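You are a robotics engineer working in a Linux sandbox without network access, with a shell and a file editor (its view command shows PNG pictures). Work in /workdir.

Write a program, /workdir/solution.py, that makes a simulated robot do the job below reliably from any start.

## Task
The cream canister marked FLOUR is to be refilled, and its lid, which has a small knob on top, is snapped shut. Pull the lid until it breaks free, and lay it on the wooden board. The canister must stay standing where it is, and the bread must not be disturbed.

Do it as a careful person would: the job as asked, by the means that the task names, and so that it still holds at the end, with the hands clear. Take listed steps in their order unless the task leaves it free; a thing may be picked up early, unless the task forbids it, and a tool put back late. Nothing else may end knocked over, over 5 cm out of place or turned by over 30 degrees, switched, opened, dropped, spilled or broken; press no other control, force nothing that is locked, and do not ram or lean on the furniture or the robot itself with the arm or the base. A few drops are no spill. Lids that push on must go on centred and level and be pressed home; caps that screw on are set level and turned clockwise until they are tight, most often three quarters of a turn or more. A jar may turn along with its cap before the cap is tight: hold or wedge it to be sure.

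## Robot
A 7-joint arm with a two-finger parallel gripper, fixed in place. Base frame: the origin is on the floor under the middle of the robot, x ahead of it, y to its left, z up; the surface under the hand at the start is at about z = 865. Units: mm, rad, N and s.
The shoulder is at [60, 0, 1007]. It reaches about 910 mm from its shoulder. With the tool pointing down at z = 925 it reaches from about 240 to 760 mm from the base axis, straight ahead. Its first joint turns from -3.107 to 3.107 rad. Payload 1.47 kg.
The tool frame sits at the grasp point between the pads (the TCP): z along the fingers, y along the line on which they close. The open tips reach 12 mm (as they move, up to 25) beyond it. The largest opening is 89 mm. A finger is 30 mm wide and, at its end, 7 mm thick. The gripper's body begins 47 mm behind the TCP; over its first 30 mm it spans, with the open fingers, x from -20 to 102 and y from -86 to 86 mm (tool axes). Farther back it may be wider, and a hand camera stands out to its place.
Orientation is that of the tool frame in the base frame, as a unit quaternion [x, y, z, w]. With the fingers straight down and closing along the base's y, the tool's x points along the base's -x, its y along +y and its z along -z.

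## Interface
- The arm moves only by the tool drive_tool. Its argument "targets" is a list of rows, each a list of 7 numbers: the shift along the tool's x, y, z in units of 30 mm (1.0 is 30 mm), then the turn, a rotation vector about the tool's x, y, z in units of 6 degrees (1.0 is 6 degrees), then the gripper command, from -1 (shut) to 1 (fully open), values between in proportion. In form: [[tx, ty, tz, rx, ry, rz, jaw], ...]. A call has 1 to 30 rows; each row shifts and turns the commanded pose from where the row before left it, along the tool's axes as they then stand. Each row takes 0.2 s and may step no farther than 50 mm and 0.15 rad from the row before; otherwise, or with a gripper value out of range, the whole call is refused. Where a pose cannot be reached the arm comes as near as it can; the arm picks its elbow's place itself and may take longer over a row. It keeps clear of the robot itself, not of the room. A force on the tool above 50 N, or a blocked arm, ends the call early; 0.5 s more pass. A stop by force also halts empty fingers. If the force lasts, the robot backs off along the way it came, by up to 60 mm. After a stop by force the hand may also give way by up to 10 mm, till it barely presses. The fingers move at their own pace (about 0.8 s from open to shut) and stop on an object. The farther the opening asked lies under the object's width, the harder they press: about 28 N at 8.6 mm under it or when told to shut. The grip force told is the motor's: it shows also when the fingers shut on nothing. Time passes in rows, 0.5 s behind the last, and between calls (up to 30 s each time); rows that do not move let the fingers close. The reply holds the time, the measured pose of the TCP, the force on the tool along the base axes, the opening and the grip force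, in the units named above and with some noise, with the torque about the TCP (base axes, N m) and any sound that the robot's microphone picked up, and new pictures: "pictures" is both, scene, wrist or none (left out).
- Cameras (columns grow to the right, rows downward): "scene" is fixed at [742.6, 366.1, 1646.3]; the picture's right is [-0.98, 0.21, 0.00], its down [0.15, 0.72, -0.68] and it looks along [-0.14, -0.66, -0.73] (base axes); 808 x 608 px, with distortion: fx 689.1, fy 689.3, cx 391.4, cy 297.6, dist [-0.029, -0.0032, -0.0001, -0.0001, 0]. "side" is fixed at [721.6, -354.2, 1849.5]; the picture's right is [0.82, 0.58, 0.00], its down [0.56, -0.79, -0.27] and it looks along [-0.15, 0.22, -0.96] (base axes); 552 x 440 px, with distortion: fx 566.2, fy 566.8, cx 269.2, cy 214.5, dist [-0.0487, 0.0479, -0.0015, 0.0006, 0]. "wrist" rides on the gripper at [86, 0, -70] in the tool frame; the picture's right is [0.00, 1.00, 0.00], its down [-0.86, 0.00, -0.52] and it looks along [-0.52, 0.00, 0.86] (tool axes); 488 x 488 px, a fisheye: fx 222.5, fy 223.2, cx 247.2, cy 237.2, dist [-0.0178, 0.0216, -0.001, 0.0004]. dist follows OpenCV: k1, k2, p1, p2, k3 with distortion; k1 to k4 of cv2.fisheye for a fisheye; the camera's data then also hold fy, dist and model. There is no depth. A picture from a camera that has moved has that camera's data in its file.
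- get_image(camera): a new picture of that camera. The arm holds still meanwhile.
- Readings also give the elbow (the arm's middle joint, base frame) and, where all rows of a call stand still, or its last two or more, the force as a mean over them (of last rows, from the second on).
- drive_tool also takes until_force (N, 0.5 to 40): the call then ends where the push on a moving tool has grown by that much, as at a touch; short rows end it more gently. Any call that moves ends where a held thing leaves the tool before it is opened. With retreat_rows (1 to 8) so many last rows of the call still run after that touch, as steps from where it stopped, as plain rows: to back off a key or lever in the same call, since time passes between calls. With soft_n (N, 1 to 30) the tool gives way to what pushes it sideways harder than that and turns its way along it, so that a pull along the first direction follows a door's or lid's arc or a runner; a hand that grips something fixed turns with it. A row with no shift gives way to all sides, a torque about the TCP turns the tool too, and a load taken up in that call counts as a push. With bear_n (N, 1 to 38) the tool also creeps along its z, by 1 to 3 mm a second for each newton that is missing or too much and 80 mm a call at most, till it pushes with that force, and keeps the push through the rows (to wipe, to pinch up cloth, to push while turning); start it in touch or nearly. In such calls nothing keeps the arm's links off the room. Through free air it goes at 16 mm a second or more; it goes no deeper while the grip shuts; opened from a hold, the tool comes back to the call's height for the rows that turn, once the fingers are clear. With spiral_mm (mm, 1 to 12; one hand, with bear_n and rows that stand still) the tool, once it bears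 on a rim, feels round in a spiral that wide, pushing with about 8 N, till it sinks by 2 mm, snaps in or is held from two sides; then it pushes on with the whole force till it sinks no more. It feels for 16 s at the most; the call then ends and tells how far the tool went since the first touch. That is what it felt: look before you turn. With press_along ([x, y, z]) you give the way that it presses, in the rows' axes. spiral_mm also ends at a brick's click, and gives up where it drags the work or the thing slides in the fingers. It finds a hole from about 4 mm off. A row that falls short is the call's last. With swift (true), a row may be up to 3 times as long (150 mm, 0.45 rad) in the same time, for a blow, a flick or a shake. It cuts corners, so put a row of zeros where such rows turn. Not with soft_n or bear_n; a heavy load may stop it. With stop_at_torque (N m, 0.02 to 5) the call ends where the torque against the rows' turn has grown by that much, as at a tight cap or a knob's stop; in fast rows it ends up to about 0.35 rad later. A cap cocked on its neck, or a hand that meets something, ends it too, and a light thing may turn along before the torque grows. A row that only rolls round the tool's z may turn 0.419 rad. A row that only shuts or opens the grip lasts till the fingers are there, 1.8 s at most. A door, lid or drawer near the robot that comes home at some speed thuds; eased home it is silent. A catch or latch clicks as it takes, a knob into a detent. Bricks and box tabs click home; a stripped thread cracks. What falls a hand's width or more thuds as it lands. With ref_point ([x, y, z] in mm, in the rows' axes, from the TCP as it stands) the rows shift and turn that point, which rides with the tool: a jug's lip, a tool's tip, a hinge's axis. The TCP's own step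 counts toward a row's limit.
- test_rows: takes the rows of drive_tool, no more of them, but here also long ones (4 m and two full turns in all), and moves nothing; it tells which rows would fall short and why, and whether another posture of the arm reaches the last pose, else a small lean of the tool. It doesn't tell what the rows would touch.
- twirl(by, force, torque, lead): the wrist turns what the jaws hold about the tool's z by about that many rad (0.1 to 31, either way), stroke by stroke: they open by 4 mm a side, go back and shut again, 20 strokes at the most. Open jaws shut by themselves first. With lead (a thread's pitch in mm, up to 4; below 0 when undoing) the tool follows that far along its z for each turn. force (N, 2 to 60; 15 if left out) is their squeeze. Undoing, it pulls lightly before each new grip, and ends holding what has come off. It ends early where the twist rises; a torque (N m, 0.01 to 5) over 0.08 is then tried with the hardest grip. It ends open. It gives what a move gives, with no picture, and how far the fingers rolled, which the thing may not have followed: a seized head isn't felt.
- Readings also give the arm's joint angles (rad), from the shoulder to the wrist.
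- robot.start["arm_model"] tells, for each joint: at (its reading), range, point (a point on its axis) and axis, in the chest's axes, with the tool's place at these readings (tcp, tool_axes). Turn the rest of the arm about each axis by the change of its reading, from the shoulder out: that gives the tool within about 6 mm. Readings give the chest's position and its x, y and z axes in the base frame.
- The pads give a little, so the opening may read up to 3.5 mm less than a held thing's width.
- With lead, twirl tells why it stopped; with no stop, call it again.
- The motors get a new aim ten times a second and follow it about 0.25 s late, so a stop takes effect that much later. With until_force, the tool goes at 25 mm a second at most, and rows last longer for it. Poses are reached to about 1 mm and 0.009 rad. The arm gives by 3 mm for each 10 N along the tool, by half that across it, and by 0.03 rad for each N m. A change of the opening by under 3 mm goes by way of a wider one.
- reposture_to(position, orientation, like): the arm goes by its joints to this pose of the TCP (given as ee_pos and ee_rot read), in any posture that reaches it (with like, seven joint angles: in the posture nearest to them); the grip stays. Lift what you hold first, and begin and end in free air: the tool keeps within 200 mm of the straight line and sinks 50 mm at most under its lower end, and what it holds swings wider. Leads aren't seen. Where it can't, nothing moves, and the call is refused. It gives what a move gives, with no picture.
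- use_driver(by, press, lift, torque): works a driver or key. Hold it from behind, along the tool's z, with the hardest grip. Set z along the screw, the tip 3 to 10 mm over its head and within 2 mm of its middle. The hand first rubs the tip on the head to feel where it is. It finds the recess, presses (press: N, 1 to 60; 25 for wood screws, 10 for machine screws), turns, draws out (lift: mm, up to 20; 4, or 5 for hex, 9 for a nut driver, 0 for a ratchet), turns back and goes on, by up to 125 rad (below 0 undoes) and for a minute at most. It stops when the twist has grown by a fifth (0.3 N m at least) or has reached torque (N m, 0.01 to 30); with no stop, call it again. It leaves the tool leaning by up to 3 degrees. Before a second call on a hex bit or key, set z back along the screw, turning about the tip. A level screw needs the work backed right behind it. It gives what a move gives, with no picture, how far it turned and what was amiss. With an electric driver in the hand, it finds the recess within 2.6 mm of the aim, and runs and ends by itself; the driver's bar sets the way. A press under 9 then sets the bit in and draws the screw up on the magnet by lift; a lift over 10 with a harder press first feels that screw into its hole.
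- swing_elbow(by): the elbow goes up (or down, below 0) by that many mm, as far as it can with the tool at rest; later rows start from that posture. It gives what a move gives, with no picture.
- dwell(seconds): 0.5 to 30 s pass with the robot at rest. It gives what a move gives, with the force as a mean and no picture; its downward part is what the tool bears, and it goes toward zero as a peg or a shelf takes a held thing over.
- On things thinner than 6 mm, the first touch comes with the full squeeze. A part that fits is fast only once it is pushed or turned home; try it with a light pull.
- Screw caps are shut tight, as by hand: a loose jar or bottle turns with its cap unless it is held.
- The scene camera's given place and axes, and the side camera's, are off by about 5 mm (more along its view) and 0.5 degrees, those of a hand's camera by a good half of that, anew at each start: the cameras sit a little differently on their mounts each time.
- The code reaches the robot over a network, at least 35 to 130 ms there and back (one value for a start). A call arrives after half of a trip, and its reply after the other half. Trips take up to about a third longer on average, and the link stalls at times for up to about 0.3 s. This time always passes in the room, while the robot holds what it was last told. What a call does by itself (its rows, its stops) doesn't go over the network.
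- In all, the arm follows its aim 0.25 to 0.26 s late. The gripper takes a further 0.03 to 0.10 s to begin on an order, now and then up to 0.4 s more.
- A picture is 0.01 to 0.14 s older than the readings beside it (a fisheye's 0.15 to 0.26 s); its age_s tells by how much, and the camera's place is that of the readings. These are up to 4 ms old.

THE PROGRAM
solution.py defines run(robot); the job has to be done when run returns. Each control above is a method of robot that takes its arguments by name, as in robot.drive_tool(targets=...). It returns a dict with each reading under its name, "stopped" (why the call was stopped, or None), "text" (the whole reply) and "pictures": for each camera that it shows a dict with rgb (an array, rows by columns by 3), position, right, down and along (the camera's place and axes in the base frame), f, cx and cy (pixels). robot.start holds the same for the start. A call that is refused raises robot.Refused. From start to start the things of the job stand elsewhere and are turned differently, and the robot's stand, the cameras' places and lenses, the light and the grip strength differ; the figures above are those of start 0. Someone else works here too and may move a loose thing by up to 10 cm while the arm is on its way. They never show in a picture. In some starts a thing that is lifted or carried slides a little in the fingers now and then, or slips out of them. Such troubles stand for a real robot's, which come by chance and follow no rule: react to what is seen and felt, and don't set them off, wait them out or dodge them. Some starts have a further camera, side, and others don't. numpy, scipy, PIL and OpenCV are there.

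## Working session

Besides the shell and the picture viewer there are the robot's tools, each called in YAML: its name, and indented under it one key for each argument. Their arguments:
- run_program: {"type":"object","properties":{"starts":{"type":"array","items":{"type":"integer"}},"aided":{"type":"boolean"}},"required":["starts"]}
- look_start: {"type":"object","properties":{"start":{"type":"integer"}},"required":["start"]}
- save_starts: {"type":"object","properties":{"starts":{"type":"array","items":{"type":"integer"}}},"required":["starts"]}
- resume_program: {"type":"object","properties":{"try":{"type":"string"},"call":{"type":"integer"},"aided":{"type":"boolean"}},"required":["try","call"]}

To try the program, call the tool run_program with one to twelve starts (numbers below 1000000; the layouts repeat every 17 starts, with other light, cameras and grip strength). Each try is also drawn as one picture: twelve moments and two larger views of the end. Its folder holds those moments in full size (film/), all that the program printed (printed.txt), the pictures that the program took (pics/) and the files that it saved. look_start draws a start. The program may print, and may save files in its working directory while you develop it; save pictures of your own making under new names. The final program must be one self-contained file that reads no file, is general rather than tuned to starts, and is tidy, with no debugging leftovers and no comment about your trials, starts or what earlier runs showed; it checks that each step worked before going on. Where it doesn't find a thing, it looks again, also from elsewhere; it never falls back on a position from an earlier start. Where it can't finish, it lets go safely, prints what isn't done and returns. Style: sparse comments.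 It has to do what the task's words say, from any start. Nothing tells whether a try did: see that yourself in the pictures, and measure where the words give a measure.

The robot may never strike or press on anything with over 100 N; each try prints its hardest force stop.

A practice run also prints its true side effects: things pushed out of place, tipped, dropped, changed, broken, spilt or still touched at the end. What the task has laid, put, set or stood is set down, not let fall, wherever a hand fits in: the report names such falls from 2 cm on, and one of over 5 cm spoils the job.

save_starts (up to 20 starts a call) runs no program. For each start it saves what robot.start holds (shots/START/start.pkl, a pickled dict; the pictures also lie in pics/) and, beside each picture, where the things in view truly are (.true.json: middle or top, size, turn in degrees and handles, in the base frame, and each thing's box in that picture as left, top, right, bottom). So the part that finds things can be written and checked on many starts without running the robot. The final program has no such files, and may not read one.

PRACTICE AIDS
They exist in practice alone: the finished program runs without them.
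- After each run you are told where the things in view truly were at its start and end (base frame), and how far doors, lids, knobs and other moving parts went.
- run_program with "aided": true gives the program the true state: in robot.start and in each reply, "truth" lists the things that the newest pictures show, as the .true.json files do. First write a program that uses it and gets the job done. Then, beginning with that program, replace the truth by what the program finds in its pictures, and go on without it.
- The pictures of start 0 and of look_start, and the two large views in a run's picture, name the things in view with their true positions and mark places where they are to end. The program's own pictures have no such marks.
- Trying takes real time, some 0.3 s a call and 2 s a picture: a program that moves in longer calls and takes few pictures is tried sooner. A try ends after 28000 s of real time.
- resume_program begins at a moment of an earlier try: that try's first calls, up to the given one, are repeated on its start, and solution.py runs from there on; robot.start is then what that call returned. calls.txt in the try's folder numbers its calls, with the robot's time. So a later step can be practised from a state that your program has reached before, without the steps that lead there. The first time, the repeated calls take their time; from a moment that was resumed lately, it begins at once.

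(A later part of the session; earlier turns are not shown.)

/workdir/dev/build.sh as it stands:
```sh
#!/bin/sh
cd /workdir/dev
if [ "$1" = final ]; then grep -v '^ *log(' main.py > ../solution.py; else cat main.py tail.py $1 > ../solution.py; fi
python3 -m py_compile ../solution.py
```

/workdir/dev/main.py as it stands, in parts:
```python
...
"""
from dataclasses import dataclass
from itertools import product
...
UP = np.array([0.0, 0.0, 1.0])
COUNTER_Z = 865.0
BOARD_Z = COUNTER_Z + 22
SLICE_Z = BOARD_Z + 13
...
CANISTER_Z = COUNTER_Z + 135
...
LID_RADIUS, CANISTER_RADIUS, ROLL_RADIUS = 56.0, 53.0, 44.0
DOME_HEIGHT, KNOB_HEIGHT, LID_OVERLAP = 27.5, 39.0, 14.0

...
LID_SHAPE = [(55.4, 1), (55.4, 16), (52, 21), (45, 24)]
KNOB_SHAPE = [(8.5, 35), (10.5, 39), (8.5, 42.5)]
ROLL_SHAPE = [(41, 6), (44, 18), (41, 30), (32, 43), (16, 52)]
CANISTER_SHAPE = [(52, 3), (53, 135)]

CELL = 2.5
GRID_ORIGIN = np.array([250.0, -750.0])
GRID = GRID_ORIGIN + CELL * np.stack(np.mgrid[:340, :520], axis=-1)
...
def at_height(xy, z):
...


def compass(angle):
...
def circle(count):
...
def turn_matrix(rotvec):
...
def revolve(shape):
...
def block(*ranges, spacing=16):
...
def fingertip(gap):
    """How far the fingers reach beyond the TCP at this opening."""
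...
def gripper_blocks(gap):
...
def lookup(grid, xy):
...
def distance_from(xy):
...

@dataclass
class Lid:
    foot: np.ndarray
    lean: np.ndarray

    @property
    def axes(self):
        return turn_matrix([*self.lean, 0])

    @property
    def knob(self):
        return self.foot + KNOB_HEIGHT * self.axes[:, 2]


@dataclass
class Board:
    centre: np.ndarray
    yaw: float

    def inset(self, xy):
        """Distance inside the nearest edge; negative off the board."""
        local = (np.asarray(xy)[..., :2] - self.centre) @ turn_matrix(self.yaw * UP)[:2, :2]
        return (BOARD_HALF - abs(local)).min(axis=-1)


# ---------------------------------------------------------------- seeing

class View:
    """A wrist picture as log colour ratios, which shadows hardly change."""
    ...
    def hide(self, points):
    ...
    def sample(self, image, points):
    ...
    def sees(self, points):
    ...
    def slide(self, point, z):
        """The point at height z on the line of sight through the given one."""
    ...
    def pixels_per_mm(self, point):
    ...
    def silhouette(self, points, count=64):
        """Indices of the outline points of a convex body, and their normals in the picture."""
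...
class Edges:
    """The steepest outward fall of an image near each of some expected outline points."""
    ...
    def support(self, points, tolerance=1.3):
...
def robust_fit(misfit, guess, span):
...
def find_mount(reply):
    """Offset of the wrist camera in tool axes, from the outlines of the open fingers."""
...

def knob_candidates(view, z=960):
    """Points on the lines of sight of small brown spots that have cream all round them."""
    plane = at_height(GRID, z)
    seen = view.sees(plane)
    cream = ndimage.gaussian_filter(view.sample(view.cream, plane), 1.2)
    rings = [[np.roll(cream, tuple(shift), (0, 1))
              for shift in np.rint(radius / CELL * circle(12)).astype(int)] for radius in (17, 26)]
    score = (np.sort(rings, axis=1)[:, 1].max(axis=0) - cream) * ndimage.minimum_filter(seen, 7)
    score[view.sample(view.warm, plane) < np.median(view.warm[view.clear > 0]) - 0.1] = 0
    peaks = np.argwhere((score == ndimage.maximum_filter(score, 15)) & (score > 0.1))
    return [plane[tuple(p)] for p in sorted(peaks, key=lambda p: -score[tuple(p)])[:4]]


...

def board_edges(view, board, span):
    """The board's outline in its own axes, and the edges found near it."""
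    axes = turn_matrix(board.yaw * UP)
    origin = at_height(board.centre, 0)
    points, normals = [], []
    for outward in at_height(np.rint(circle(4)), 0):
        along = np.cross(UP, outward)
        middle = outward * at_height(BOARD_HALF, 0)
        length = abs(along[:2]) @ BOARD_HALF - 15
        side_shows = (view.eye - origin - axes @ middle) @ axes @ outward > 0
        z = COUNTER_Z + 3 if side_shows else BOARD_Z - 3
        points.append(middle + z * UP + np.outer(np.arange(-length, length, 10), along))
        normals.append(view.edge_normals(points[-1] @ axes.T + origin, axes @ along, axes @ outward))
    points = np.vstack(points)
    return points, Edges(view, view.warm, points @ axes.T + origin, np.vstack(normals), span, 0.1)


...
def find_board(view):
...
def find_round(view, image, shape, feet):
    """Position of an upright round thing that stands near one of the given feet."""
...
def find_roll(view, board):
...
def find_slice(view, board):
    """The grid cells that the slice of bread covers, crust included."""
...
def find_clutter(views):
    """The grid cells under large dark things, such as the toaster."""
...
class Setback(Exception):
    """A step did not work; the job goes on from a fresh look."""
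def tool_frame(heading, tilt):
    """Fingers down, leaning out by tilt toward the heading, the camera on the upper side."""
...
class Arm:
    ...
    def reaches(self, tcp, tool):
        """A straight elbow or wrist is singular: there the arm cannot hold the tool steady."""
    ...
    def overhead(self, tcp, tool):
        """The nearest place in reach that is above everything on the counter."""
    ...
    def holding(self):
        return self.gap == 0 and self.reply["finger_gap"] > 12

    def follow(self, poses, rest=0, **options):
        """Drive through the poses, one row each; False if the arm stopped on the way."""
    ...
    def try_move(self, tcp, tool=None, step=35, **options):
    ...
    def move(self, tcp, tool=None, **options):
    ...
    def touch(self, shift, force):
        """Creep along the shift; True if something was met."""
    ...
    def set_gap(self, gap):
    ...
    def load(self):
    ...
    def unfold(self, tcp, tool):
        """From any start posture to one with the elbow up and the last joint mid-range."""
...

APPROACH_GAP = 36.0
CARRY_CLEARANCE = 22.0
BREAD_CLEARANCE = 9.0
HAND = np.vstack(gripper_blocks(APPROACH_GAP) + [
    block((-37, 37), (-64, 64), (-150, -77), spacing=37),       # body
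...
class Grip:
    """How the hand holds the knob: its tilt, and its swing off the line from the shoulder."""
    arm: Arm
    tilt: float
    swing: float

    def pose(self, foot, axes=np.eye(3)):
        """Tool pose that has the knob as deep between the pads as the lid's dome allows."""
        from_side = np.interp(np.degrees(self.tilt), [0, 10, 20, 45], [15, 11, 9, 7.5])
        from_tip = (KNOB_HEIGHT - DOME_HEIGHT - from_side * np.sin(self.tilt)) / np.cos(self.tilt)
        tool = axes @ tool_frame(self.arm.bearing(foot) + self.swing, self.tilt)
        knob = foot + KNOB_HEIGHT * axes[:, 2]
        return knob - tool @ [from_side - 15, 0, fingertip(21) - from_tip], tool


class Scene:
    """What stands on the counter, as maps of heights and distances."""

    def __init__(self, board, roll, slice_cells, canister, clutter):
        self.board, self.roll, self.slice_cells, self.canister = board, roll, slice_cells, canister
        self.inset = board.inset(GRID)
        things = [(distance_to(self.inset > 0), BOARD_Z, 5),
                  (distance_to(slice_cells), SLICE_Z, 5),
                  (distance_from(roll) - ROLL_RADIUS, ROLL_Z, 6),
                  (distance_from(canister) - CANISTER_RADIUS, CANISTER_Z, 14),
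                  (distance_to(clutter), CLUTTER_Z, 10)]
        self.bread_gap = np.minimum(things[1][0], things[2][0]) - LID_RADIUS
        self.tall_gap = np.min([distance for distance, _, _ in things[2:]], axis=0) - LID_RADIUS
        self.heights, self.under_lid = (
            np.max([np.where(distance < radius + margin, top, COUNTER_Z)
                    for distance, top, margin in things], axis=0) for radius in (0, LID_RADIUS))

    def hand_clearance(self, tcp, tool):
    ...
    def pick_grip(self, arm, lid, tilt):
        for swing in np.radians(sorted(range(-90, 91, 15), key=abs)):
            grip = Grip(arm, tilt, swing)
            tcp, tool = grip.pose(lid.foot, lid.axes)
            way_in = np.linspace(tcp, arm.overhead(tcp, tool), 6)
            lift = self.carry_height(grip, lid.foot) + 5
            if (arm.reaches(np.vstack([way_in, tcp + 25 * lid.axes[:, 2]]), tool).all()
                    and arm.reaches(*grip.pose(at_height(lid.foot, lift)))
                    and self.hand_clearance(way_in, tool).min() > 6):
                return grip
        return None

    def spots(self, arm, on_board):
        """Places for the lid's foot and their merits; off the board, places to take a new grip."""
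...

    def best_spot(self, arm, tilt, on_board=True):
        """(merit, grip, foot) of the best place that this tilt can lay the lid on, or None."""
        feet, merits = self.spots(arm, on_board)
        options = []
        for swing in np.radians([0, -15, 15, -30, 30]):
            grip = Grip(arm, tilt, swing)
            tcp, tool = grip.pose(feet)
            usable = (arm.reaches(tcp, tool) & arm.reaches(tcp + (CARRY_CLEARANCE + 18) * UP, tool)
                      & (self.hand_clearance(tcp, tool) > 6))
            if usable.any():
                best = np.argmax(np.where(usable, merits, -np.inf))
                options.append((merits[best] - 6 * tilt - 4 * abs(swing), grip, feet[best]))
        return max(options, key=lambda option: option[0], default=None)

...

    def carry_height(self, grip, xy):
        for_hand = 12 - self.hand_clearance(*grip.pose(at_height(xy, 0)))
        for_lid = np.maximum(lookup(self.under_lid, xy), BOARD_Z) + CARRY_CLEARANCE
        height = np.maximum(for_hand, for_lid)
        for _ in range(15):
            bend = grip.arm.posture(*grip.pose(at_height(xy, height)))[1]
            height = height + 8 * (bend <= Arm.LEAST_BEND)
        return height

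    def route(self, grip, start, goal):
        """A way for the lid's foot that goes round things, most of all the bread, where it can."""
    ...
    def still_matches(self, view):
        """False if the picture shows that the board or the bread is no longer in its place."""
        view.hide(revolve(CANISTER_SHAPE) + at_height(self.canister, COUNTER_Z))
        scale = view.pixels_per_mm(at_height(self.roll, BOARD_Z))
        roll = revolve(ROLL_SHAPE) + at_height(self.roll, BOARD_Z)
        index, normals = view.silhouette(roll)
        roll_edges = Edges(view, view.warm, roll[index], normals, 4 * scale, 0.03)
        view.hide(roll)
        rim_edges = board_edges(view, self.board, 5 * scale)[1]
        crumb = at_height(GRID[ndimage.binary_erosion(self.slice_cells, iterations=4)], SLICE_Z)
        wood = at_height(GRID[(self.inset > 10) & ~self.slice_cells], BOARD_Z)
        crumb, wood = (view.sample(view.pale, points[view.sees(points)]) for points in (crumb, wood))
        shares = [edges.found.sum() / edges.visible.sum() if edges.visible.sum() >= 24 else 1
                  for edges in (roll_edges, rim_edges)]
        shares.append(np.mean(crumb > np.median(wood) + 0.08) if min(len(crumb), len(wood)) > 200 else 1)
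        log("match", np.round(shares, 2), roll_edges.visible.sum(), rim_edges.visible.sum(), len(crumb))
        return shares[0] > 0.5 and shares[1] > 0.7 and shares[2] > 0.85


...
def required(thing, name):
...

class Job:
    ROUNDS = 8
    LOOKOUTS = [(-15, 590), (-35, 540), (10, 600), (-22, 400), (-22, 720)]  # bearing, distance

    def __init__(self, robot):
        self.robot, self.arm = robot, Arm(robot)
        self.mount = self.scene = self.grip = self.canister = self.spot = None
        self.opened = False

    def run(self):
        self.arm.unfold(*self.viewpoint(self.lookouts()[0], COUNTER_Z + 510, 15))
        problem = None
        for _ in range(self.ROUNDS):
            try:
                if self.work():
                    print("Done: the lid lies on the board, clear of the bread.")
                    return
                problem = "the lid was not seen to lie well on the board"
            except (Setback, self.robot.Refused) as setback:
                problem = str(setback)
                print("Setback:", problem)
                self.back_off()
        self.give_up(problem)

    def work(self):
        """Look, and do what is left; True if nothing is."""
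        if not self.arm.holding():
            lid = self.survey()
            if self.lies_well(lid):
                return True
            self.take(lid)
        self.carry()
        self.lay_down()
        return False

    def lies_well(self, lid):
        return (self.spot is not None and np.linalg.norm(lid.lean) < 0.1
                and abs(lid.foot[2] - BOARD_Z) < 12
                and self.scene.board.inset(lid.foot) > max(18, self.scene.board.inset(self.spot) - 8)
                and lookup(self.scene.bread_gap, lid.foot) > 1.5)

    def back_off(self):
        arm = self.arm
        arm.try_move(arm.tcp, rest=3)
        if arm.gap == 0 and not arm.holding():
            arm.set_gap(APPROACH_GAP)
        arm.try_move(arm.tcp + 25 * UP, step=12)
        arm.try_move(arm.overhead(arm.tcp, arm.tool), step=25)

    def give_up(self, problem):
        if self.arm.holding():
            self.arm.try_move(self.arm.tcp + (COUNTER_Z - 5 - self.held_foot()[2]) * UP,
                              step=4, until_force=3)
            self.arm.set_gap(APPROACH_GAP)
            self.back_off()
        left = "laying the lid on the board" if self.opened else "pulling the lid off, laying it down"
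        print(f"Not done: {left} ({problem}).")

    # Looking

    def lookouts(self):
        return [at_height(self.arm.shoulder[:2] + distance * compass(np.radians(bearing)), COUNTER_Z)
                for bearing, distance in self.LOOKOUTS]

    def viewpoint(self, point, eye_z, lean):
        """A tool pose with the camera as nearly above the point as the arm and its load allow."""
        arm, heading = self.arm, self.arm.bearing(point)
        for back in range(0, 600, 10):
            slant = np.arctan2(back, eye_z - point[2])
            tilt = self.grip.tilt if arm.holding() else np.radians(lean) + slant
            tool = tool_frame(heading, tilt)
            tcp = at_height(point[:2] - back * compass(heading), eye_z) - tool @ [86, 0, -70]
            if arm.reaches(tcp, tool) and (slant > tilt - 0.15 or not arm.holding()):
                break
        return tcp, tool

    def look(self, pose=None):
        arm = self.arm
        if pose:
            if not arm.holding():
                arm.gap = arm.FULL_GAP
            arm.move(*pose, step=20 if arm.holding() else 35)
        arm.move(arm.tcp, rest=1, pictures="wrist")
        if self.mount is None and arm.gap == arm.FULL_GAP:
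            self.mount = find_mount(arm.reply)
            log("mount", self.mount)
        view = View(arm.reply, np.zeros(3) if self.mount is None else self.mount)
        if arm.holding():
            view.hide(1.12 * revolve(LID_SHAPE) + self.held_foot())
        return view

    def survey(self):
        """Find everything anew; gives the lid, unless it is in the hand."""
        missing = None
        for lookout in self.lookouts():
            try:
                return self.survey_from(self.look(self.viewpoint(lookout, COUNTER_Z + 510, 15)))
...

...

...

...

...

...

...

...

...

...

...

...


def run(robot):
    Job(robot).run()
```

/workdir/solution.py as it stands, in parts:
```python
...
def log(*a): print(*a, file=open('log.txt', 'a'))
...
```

View /workdir/dev/o.png

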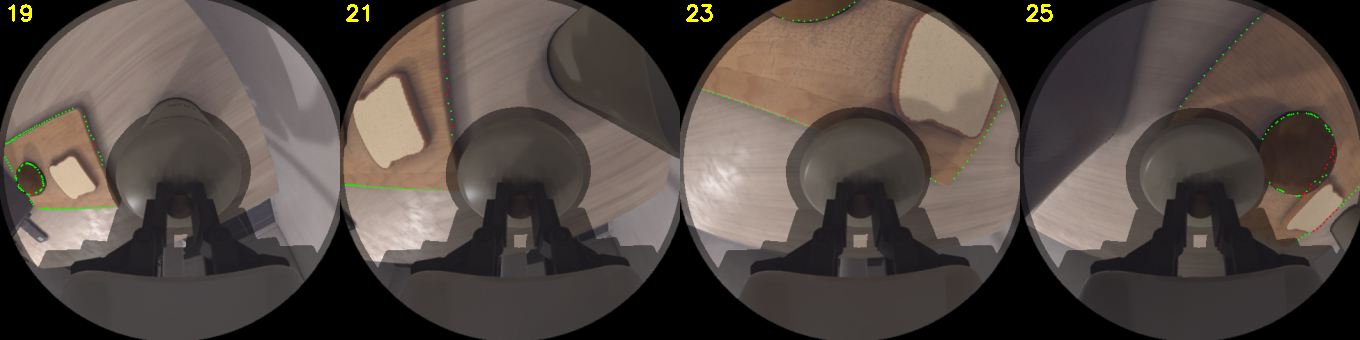

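```bash
cd /workdir/dev; cp main.py main_v2.py; python3 - <<'E'
s=open('main.py').read()
def rep(a,b,n=1):
    global s
    assert s.count(a)==n,(a,s.count(a))
    s=s.replace(a,b)
def between(a,b,new):
    global s
    i=s.index(a); j=s.index(b,i); s=s[:i]+new+s[j:]

rep('DOME_HEIGHT, KNOB_HEIGHT, LID_OVERLAP = 27.5, 39.0, 14.0','DOME_HEIGHT, KNOB_HEIGHT, LID_HEIGHT = 27.5, 39.0, 44.0')
rep('KNOB_SHAPE = [','UPTURNED_SHAPE = [(radius, LID_HEIGHT - z) for radius, z in LID_SHAPE]\nKNOB_SHAPE = [')
between('@dataclass\nclass Lid:','@dataclass\nclass Board','''@dataclass
class Lid:
    foot: np.ndarray
    lean: np.ndarray
    upturned: bool = False

    @property
    def axes(self):
        return turn_matrix([*self.lean, 0])

    @property
    def top(self):
        """The middle of the knob or, if the lid is upturned, of its opening."""
        return self.foot + KNOB_HEIGHT * self.axes[:, 2]

    @property
    def shape(self):
        return UPTURNED_SHAPE if self.upturned else LID_SHAPE

    def placed(self, points):
        return points @ self.axes.T + self.foot

    def leaning(self, lean):
        return Lid(self.top - KNOB_HEIGHT * turn_matrix([*lean, 0])[:, 2], lean, self.upturned)


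''')
between('def knob_candidates(','def board_edges(','''def best_peaks(score, plane, least):
    peaks = np.argwhere((score == ndimage.maximum_filter(score, 15)) & (score > least))
    return [plane[tuple(p)] for p in sorted(peaks, key=lambda p: -score[tuple(p)])[:4]]


def knob_candidates(view):
    """Points on the lines of sight of small brown spots that have cream all round them."""
    plane = at_height(GRID, COUNTER_Z + 95)
    seen = view.sees(plane)
    cream = ndimage.gaussian_filter(view.sample(view.cream, plane), 1.2)
    rings = [[np.roll(cream, tuple(shift), (0, 1))
              for shift in np.rint(radius / CELL * circle(12)).astype(int)] for radius in (17, 26)]
    score = (np.sort(rings, axis=1)[:, 1].max(axis=0) - cream) * ndimage.minimum_filter(seen, 7)
    score[view.sample(view.warm, plane) < np.median(view.warm[view.clear > 0]) - 0.1] = 0
    return best_peaks(score, plane, 0.1)


def disc_candidates(view):
    """The middles of cream patches of about the lid's size."""
    plane = at_height(GRID, COUNTER_Z + KNOB_HEIGHT)
    seen, cream = view.sees(plane), view.sample(view.cream, plane)
    pale = np.clip((cream - np.median(cream[seen])) / 0.12, 0, 1) * seen
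    score = ndimage.gaussian_filter(pale, 30 / CELL) - ndimage.gaussian_filter(pale, 55 / CELL)
    return best_peaks(score, plane, 0.1)


def fit_lid(views, first, spans, stiffness):
    """Fit the outlines of rim and knob; stiffness holds the lean near its first value."""
    parts = [(revolve(first.shape), 72, 1, np.inf, 0.04)]  # points, count, sign, span, least fall
    if not first.upturned:
        parts.append((revolve(KNOB_SHAPE), 24, -1, 5, 0.08))

    def misfit(pose):
        trial = Lid(pose[:3], pose[3:])
        return np.concatenate([edges.misfit(trial.placed(points)) for points, edges in outlines]
                              + [stiffness * (trial.lean - first.lean)] * 8)

    lid = first
    for span in np.array(spans) * views[0].pixels_per_mm(lid.foot):
        outlines = []
        for view, (points, count, sign, widest, least) in product(views, parts):
            index, normals = view.silhouette(lid.placed(points), count)
            outlines.append((points[index], Edges(view, sign * view.cream, lid.placed(points[index]),
                                                  normals, min(span, widest), least)))
        pose = robust_fit(misfit, np.r_[lid.foot, lid.lean], span)
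        lid = Lid(pose[:3], pose[3:], lid.upturned)
    return lid, np.prod([edges.support(lid.placed(points), 1.3 if len(points) > 24 else 2)
                         for points, edges in outlines])


def best_lid(views, guesses, least, stiffness):
    fits = [fit_lid(views, guess, (16, 10, 5, 3), stiffness) for guess in guesses]
    log("fits", [(np.rint(f[0].top).astype(int).tolist(), round(float(f[1]), 2)) for f in fits if f[1] > 0.25])
    fits = [(lid, support) for lid, support in fits
            if support > least and COUNTER_Z - 30 < lid.foot[2] < CANISTER_Z + 40]
    return max(fits, key=lambda fit: fit[1])[0] if fits else None


def find_lid(view, least, stiffness):
    guesses = [Lid(view.slide(point, z + KNOB_HEIGHT) - KNOB_HEIGHT * UP, np.zeros(2))
               for point, z in product(knob_candidates(view), COUNTER_Z + np.array([10, 65, 120]))]
    return best_lid([view], guesses, least, stiffness)


def find_upturned_lid(views):
    """It takes two views to tell which way the lid leans."""
    guesses = [Lid(point - KNOB_HEIGHT * UP, np.zeros(2), True).leaning(lean)
               for point, lean in product(disc_candidates(views[0]), 0.35 * circle(4))]
    return best_lid(views, guesses, 0.8 ** len(views), 0.1)


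''')
rep('''self.reply["finger_gap"] > 12''','''self.reply["finger_gap"] > 1.2''')
between('''    """How the hand holds the knob''','class Scene:','''    """How the hand holds the lid: its tilt, and its swing off the line from the shoulder.

    Side 0 is the knob; -1 and 1 are the rim of an upturned lid, on either side of its middle.
    """
    arm: Arm
    tilt: float
    swing: float
    side: int

    def pose(self, foot, axes=np.eye(3)):
        """Tool pose that has the knob or rim as deep between the pads as the lid allows."""
        from_side = np.interp(np.degrees(self.tilt), [0, 10, 20, 45], [15, 11, 9, 7.5])
        from_tip = (KNOB_HEIGHT - DOME_HEIGHT - from_side * np.sin(self.tilt)) / np.cos(self.tilt)
        tool = axes @ tool_frame(self.arm.bearing(foot) + self.swing, self.tilt)
        handle = (foot + (LID_HEIGHT + 1 if self.side else KNOB_HEIGHT) * axes[:, 2]
                  + self.side * (LID_RADIUS - 2) * tool[..., 1])
        return handle - tool @ [from_side - 15, 0, fingertip(21) - from_tip], tool

    @property
    def open_gap(self):
        return RIM_GAP if self.side else KNOB_GAP


''')
rep('APPROACH_GAP = 36.0','KNOB_GAP, RIM_GAP = 36.0, 20.0')
rep('gripper_blocks(APPROACH_GAP)','gripper_blocks(KNOB_GAP)')
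rep('''        self.board, self.roll, self.slice_cells, self.canister = board, roll, slice_cells, canister
''','''        self.board, self.roll, self.slice_cells = board, roll, slice_cells
        self.canister, self.clutter = canister, clutter
''')
rep('''        for swing in np.radians(sorted(range(-90, 91, 15), key=abs)):
            grip = Grip(arm, tilt, swing)
''','''        swings = np.radians(sorted(range(-90, 91, 15), key=abs))
        for swing, side in product(swings, (-1, 1) if lid.upturned else (0,)):
            grip = Grip(arm, tilt, swing, side)
''')
between('    def best_spot(','    def carry_height(','''    def best_spot(self, held, on_board=True):
        """(merit, grip, foot) of the best place that this grip can lay the lid on, or None."""
        arm = held.arm
        feet, merits = self.spots(arm, on_board)
        options = []
        for swing in np.radians([0, -15, 15, -30, 30]):
            grip = replace(held, swing=swing)
            tcp, tool = grip.pose(feet)
            usable = (arm.reaches(tcp, tool) & arm.reaches(tcp + (CARRY_CLEARANCE + 18) * UP, tool)
                      & (self.hand_clearance(tcp, tool) > 6))
            if usable.any():
                best = np.argmax(np.where(usable, merits, -np.inf))
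                options.append((merits[best] - 6 * grip.tilt - 4 * abs(swing), grip, feet[best]))
        return max(options, key=lambda option: option[0], default=None)

    def choose_grip(self, arm, lid):
        """The grip, as upright as may be, that serves both to take the lid and to lay it down."""
        options = []
        for tilt in np.radians(np.arange(0, 61, 5)):
            grip = self.pick_grip(arm, lid, tilt)
            if grip:
                spot = self.best_spot(grip)
                options.append(((spot[0] if spot else -tilt) - 4 * abs(grip.swing), grip))
        return max(options, key=lambda option: option[0])[1] if options else None

''')
rep('from dataclasses import dataclass','from dataclasses import dataclass, replace')
between('        rim_edges = board_edges(view, self.board, 5 * scale)[1]','        shares = [','''        crumb = at_height(GRID[ndimage.binary_erosion(self.slice_cells, iterations=4)], SLICE_Z)
        wood = at_height(GRID[(self.inset > 10) & ~self.slice_cells], BOARD_Z)
        crumb, wood = (view.sample(view.pale, points[view.sees(points)]) for points in (crumb, wood))
        view.hide(at_height(GRID[self.slice_cells], SLICE_Z))
        rim_edges = board_edges(view, self.board, 5 * scale)[1]
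''')

between('class Job:','def run(robot):','''class Job:
    ROUNDS = 8
    LOOKOUTS = [(-15, 590), (-35, 540), (10, 600), (-22, 400), (-22, 720)]  # bearing, distance

    def __init__(self, robot):
        self.robot, self.arm = robot, Arm(robot)
        self.mount = self.scene = self.grip = self.canister = self.spot = None
        self.opened = False

    def run(self):
        self.arm.unfold(*self.viewpoint(self.lookouts()[0], COUNTER_Z + 510, 15))
        problem = None
        for _ in range(self.ROUNDS):
            try:
                if self.work():
                    print("Done: the lid lies on the board, clear of the bread.")
                    return
                problem = "the lid was not seen to lie well on the board"
            except (Setback, self.robot.Refused) as setback:
                problem = str(setback)
                print("Setback:", problem)
                self.back_off()
        self.give_up(problem)

    def work(self):
        """Look, and do what is left; True if nothing is."""
        if not self.arm.holding():
            lid = self.survey()
            if self.lies_well(lid):
                return True
            self.take(lid)
        self.lay_down(self.carry())
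        return False

    def lies_well(self, lid):
        if self.spot is None or abs(lid.foot[2] - BOARD_Z) > 12:
            return False
        inset, bread_gap = self.scene.board.inset(lid.top), lookup(self.scene.bread_gap, lid.foot)
        if lid.upturned:  # it rests aslant on its knob
            return inset > 22 and bread_gap > -5
        return (np.linalg.norm(lid.lean) < 0.1 and bread_gap > 1.5
                and inset > max(18, self.scene.board.inset(self.spot) - 8))

    def back_off(self):
        arm = self.arm
        arm.try_move(arm.tcp, rest=3)
        if arm.gap == 0 and not arm.holding():
            arm.set_gap(self.grip.open_gap)
        arm.try_move(arm.tcp + 25 * UP, step=12)
        arm.try_move(arm.overhead(arm.tcp, arm.tool), step=25)

    def give_up(self, problem):
        if self.arm.holding():
            self.arm.try_move(self.arm.tcp + (COUNTER_Z - 5 - self.held_foot()[2]) * UP,
                              step=4, until_force=3)
            self.arm.set_gap(self.grip.open_gap)
            self.back_off()
        left = "laying the lid on the board" if self.opened else "pulling the lid off, laying it down"
        print(f"Not done: {left} ({problem}).")

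    # Looking

    def lookouts(self):
        return [at_height(self.arm.shoulder[:2] + distance * compass(np.radians(bearing)), COUNTER_Z)
                for bearing, distance in self.LOOKOUTS]

    def viewpoint(self, point, eye_z, lean):
        """A tool pose with the camera as nearly above the point as the arm allows."""
        heading = self.arm.bearing(point)
        for back in range(0, 600, 10):
            tool = tool_frame(heading, np.radians(lean) + np.arctan2(back, eye_z - point[2]))
            tcp = at_height(point[:2] - back * compass(heading), eye_z) - tool @ CAMERA_PLACE
            if self.arm.reaches(tcp, tool):
                return tcp, tool
        raise Setback("there is no place to look from")

    def look(self, pose=None):
        arm = self.arm
        if pose:
            if not arm.holding():
                arm.gap = arm.FULL_GAP
            arm.move(*pose, step=20 if arm.holding() else 35)
        arm.move(arm.tcp, rest=1, pictures="wrist")
        if self.mount is None and arm.gap == arm.FULL_GAP:
            self.mount = find_mount(arm.reply)
            log("mount", self.mount)
        view = View(arm.reply, np.zeros(3) if self.mount is None else self.mount)
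        if arm.holding():
            view.hide(self.in_hand(revolve([(LID_RADIUS + 7, 0), (LID_RADIUS, LID_HEIGHT)])))
        return view

    def look_at_board(self, centre):
        lean = -8 if self.arm.holding() else 10  # a held lid covers the middle of the picture
        return self.look(self.viewpoint(at_height(centre, BOARD_Z), BOARD_Z + 350, lean))

    def survey(self):
        """Find everything anew; gives the lid."""
        return first_sighting(self.survey_from, self.lookouts())

    def survey_from(self, lookout):
        wide = self.look(self.viewpoint(lookout, COUNTER_Z + 510, 15))
        lid = find_lid(wide, 0.3, 2)
        if lid is None and self.opened:
            lid = find_upturned_lid([wide])
        required(lid, "the lid")
        close = self.look_at_board(required(find_board(wide), "the board").centre)
        log("rough", lid)
        lid = self.inspect(lid)
        for view in (wide, close):
            view.hide(lid.placed(1.04 * revolve(lid.shape)))
        if self.opened:
            self.check_canister(wide)
        else:
            self.canister = lid.foot[:2]
        self.map_scene(close, find_clutter([wide, close]))
        log("lid", lid)
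        return lid

    def map_scene(self, view, clutter):
        view.hide(revolve(CANISTER_SHAPE) + at_height(self.canister, COUNTER_Z))
        board = required(find_board(view), "the board")
        self.scene = Scene(board, required(find_roll(view, board), "the roll"),
                           required(find_slice(view, board), "the slice of bread"),
                           self.canister, clutter)
        log("scene", board, self.scene.roll, GRID[self.scene.slice_cells].mean(axis=0), self.scene.slice_cells.sum(), self.canister)

    def remap(self):
        """Find the board and the bread anew, with the lid in the hand."""
        arm, old = self.arm, self.scene
        start = arm.overhead(at_height(arm.tcp, Arm.SAFE_Z + 30), arm.tool), arm.tool
        self.back_off()
        arm.move(*start, step=15)
        first_sighting(lambda centre: self.map_scene(self.look_at_board(centre), old.clutter),
                       old.board.centre + [(0, 0), (0, -90), (0, 90), (-90, 0), (90, 0)])
        arm.move(*start, step=20)

    def inspect(self, lid):
        for _ in range(3):
            aim = lid.top
            eye_z = max(aim[2] + 175, Arm.SAFE_Z + 105)
            if lid.upturned:
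                lid = find_upturned_lid([self.look(self.viewpoint(aim + [0, aside, 0], eye_z, 25))
                                         for aside in (-70, 70)])
            else:
                lid = find_lid(self.look(self.viewpoint(aim, eye_z, 25)), 0.45, 0.3)
            if np.linalg.norm((required(lid, "the lid").top - aim)[:2]) < 25:
                break
        return lid

    def check_canister(self, view):
        places = GRID[::2, ::2][distance_from(self.canister)[::2, ::2] < 115]
        found = find_round(view, view.pale, CANISTER_SHAPE, at_height(places, COUNTER_Z))
        log("canister", found, self.canister)
        if found is not None and np.linalg.norm(found - self.canister) > 10:
            print("The canister no longer stands where it was opened.")
            self.canister = found

    # Handling

    def in_hand(self, points):
        """Where these points of the held lid are now."""
        tcp, tool = self.grip.pose(np.zeros(3))
        return self.arm.tcp + (points - tcp) @ tool @ self.arm.tool.T

    def held_foot(self):
        """Where the held lid's foot is once the lid is level."""
        return self.in_hand(KNOB_HEIGHT * UP) - KNOB_HEIGHT * UP

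    def plan_grip(self, lid):
        """Choose the grip; gives the lid with as much of its lean as the hand is to follow."""
        out = compass(self.arm.bearing(lid.foot))
        lean = lid.lean * (np.linalg.norm(lid.lean) > 0.06)
        for followed in [lean] if lid.upturned else [lean, (lean @ out) * out]:
            grip = self.scene.choose_grip(self.arm, lid.leaning(followed))
            if grip:
                self.grip = grip
                log("grip", np.degrees([grip.tilt, grip.swing]), grip.side, followed)
                return lid.leaning(followed)
        raise Setback("the hand cannot get at the lid")

    def take(self, lid):
        arm, self.spot = self.arm, None
        lid = self.plan_grip(lid)
        (tcp, tool), normal = self.grip.pose(lid.foot, lid.axes), lid.axes[:, 2]
        arm.gap = self.grip.open_gap
        arm.move(arm.overhead(tcp + 25 * normal, tool), tool)
        arm.move(tcp + 25 * normal, step=20)
        if lid.upturned:
            arm.move(tcp + 4 * normal, step=3, until_force=3)
            arm.touch(-4 * normal, 2)
            self.close_on("rim", 1.2, 10)
        else:
            self.straddle_knob(lid, tcp)
            self.close_on("knob", 17, 25)
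        if not self.opened:
            self.pull_free()
        lift = max(self.scene.carry_height(self.grip, lid.foot), lid.foot[2] + CARRY_CLEARANCE)
        arm.move(arm.tcp + (lift - self.held_foot()[2]) * UP, step=6)
        arm.move(*self.grip.pose(at_height(lid.top, lift)), step=6)

    def straddle_knob(self, lid, tcp):
        arm, normal = self.arm, lid.axes[:, 2]
        view = self.look()
        nearby = lid.top - KNOB_HEIGHT * UP + block((-8, 8), (-8, 8), (0, 0), spacing=1)
        knob = find_round(view, view.warm, KNOB_SHAPE, nearby)
        log("knob", knob, lid.top)
        if knob is None or np.linalg.norm(at_height(knob - lid.top[:2], 0) @ arm.tool / [2, 1, 2]) > 4:
            raise Setback("the knob is no longer under the hand")
        arm.move(tcp + 8 * normal, step=5, until_force=4)
        if not arm.touch(-18 * normal, 2.5):
            raise Setback("the fingertips did not meet the lid")
        log("touch", (arm.tcp - tcp) @ normal)
        arm.gap = 25
        arm.move(arm.tcp + 1.2 * normal)

    def close_on(self, part, thinnest, thickest):
        self.arm.set_gap(0)
        if not thinnest < self.arm.reply["finger_gap"] < thickest:
            self.arm.set_gap(self.grip.open_gap)
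            raise Setback(f"the fingers did not close on the lid's {part}")

    def pull_free(self):
        """Pull straight up, more sharply each time if the canister comes along."""
        arm, seat = self.arm, self.arm.tcp
        for step in (1, 4, 10):
            arm.move(seat + 8 * UP, step=step, rest=5)
            if "pop" in str(arm.reply.get("heard")) or arm.load() < 1.3:
                self.opened = True
                return
            arm.move(seat, step=1)
        arm.set_gap(KNOB_GAP)
        raise Setback("the lid did not break free")

    def carry(self):
        """Bring the lid above a free place, which it gives."""
        for watchful in (True, False):
            option = self.scene.best_spot(self.grip) or self.scene.best_spot(self.grip, False)
            if not option:
                raise Setback("no free place for the lid is in reach")
            _, grip, spot = option
            log("spot", spot, np.degrees(grip.swing), self.scene.board.inset(spot), lookup(self.scene.bread_gap, spot))
            self.swing_to(grip)
            if self.travel(self.scene.route(grip, self.held_foot(), spot), watchful):
                return spot
            self.remap()

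    def swing_to(self, grip):
        if grip.swing != self.grip.swing:
            foot = self.held_foot()
            foot[2] = max(foot[2], *(self.scene.carry_height(replace(grip, swing=swing), foot)
                                     for swing in np.linspace(self.grip.swing, grip.swing, 9)))
            self.arm.move(*self.grip.pose(foot), step=12)
            self.arm.move(*grip.pose(foot))
        self.grip = grip

    def travel(self, route, watchful):
        """Follow the route; False if a look on the way shows that something has been moved."""
        log("route", np.rint(route[::4]).astype(int).tolist())
        for leg in np.array_split(route, len(route) // 22 + 1):
            if watchful and not self.scene.still_matches(self.look()):
                return False
            if not self.arm.follow([self.grip.pose(foot) for foot in leg]) or not self.arm.holding():
                raise Setback("the arm stopped on its way" if self.arm.holding()
                              else "the lid slipped out of the fingers")
        return not watchful or self.scene.still_matches(self.look())

    def lay_down(self, spot):
        arm = self.arm
        tcp = self.grip.pose(spot)[0]
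        if not arm.touch(tcp - 6 * UP - arm.tcp, 2.5):
            raise Setback("the lid met nothing to lie on")
        log("down", arm.tcp - tcp)
        if arm.holding() and arm.tcp[2] > tcp[2] + 2:
            arm.touch(tcp - 2 * UP - arm.tcp, 7)  # levels a lid that has turned in the fingers
            log("down", arm.tcp - tcp)
        if not arm.holding():
            raise Setback("the lid slipped out of the fingers")
        arm.set_gap(self.grip.open_gap)
        self.spot = spot
        self.back_off()


''')
rep('''class Job:
''','''def first_sighting(search, places):
    """The result of the search from the first place where it sees all that it needs."""
    missing = None
    for place in places:
        try:
            return search(place)
        except NotSeen as error:
            missing = error
            log("not seen", error)
    raise Setback(f"{missing} could not be found")


class Job:
''')
rep('CELL = 2.5\n','CAMERA_PLACE = np.array([86.0, 0.0, -70.0])  # in the tool frame\n\nCELL = 2.5\n')
open('main.py','w').write(s)
E
./build.sh; cat > t7.py <<'E'
import sys,glob;sys.path.insert(0,'..')
from solution import *
import solution; L=[]; solution.log=lambda *a:L.append(a)
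for s in (1,2,3):
    S=pickle.load(open(f'../runs/013_start{s}/shots.pkl','rb'))
    ks=list(S); m=next(m for m in (find_mount(S[k]) for k in ks) if m is not None)
    t=[t for k in ks[3:] for t in S[k]['truth'] if t['name']=='lid'][0]
    c=np.array(t['centre']); n=c-t['handles'][0]; n/=np.linalg.norm(n); print(s,'true top',c+17*n,n)
    V=[View(S[k],m) for k in ks[3:8]]
    for vs in [[v] for v in V]+[V[:2],V[0:3:2]]:
        t0=time.time(); l=find_upturned_lid(vs); print('  ',len(vs),None if l is None else (l.top,l.axes[:,2]),round(time.time()-t0,1),sorted({(f[1],bool(np.linalg.norm(np.array(f[0])-c)<45)) for f in L[-1][1]})[::-1][:6])
E
python3 t7.py
```

```text
1 true top [ 631. -338.  991.] [ 0.  0. -1.]
   1 None 0.6 [(0.6, True), (0.58, False), (0.54, False), (0.53, False), (0.51, False), (0.5, False)]
   1 (array([635.51, -76.85, 911.09]), array([-0.25, -0.23,  0.94])) 0.7 [(0.82, False), (0.81, False), (0.79, False), (0.64, False), (0.6, False), (0.57, False)]
   1 None 0.6 [(0.78, False), (0.75, False), (0.72, False), (0.69, False), (0.67, False), (0.64, False)]
   1 (array([636.49, -73.96, 909.71]), array([ 0.07, -0.25,  0.97])) 0.7 [(1.0, False), (0.88, False), (0.69, False), (0.65, False), (0.62, False), (0.61, False)]
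   1 (array([635.89, -76.99, 909.79]), array([ 0.14, -0.21,  0.97])) 0.8 [(1.0, False), (0.96, False), (0.94, False), (0.93, False), (0.72, False), (0.69, False)]
   2 None 1.1 [(0.32, False), (0.28, False)]
   2 None 1.1 [(0.36, False), (0.28, True), (0.27, True), (0.27, False), (0.26, False)]
2 true top [ 618. -207.  991.] [ 0.  0. -1.]
   1 None 0.6 [(0.77, True), (0.72, False), (0.69, False), (0.63, False), (0.54, False), (0.51, False)]
   1 (array([ 746.93, -214.86,  911.37]), array([-0.48, -0.25,  0.84])) 0.7 [(1.0, False), (0.99, False), (0.94, False), (0.74, False), (0.71, False), (0.67, False)]
   1 (array([835.55,  89.77, 917.77]), array([0.24, 0.27, 0.93])) 0.7 [(0.88, False), (0.81, False), (0.79, False), (0.78, False), (0.76, False), (0.7, False)]
   1 (array([ 744.99, -208.69,  911.38]), array([-0.46, -0.25,  0.85])) 0.6 [(0.89, False), (0.88, False), (0.86, False), (0.58, False), (0.57, False), (0.51, False)]
   1 None 1.0 [(0.78, False), (0.72, False), (0.71, False), (0.68, False), (0.67, False), (0.65, False)]
   2 None 0.8 [(0.48, True), (0.44, True), (0.39, False), (0.34, False), (0.3, False)]
   2 (array([834.3 ,  90.05, 917.71]), array([0.27, 0.31, 0.91])) 0.8 [(0.65, False), (0.64, False), (0.62, False), (0.42, False)]
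3 true top [ 543. -334.  991.] [ 0.  0. -1.]
   1 None 0.9 [(0.75, False), (0.47, False), (0.46, False), (0.38, False), (0.37, False), (0.36, False)]
   1 (array([ 637.2 , -129.29,  909.38]), array([-0.46,  0.28,  0.84])) 0.9 [(1.0, False), (0.97, False), (0.96, False), (0.61, False), (0.57, False), (0.56, False)]
   1 (array([ 637.84, -128.27,  900.12]), array([-0.41,  0.23,  0.88])) 0.8 [(1.0, False), (0.99, False), (0.97, False), (0.95, False), (0.85, False), (0.74, False)]
   1 (array([ 643.59, -126.33,  906.31]), array([0.5 , 0.5 , 0.71])) 0.8 [(0.97, False), (0.94, False), (0.93, False), (0.88, False), (0.86, False), (0.73, False)]
   1 (array([ 638.04, -131.63,  901.1 ]), array([-0.41, -0.14,  0.9 ])) 0.8 [(1.0, False), (0.99, False), (0.97, False), (0.83, False), (0.78, False), (0.67, False)]
   2 None 1.3 []
   2 None 1.2 [(0.32, False)]
```

```bash
cd /workdir/dev; cat > drop.py <<'E'

DROPS = {(565,-348): ('dist', 60), (631,-338): ('dist', 55), (618,-207): ('dist', 75), (543,-334): ('dist', 95),
         (684,-231): ('roll', 0), (617,-171): ('roll', 0), (541,-388): ('dist', 45), (501,-342): ('alarm', 1), (554,-350): ('alarm', 3),
         (605,-442): ('alarm', 2), (519,-286): ('dist', 70), (679,-275): ('dist', 65), (767,-297): ('dist', 85), (781,-239): ('dist', 50), (706,-416): ('dist', 60), (731,-334): ('dist', 38), (686,-258): ('dist', 22)}
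_travel = Job.travel
def travel(self, route, watchful):
    if getattr(self, 'dropped', False): return _travel(self, route, watchful)
    self.dropped = True
    kind, v = DROPS[min(DROPS, key=lambda c: np.linalg.norm(self.canister - c))]
    if kind == 'alarm':
        self.arm.follow([self.grip.pose(f) for f in route[:len(route) * v // 3]]); return False
    route = np.stack([np.interp(np.arange(0, len(route) - 1, .25), np.arange(len(route)), c) for c in route.T], -1)
    if kind == 'dist': k = np.argmax(np.linalg.norm(route[:, :2] - self.canister, axis=1) > v)
    if kind == 'roll': k = np.argmin(lookup(self.scene.bread_gap, route))
    if kind == 'inset': k = np.argmax(self.scene.board.inset(route) > v)
    self.arm.follow([self.grip.pose(f) for f in route[k % 4:k + 1:4]], rest=1)
    print('drop at', route[k])
    self.arm.set_gap(40); self.arm.move(self.arm.tcp + 3 * UP); self.arm.set_gap(0)
    raise Setback('deliberate drop')
_inspect = Job.inspect
def inspect(self, lid):
    try: lid = _inspect(self, lid); return lid
    finally:
        if self.opened: print('lid', lid.upturned, lid.placed(22 * UP).round(), lid.axes[:, 2], [(t['centre'], t.get('tilt'), (np.array(t['handles'][0]) - t['centre']) / 17) for t in self.arm.reply.get('truth', []) if t['name'] == 'lid'])
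Job.travel, Job.inspect, Job.ROUNDS = travel, inspect, 4
E
./build.sh drop.py
```

```text
(no output)
```

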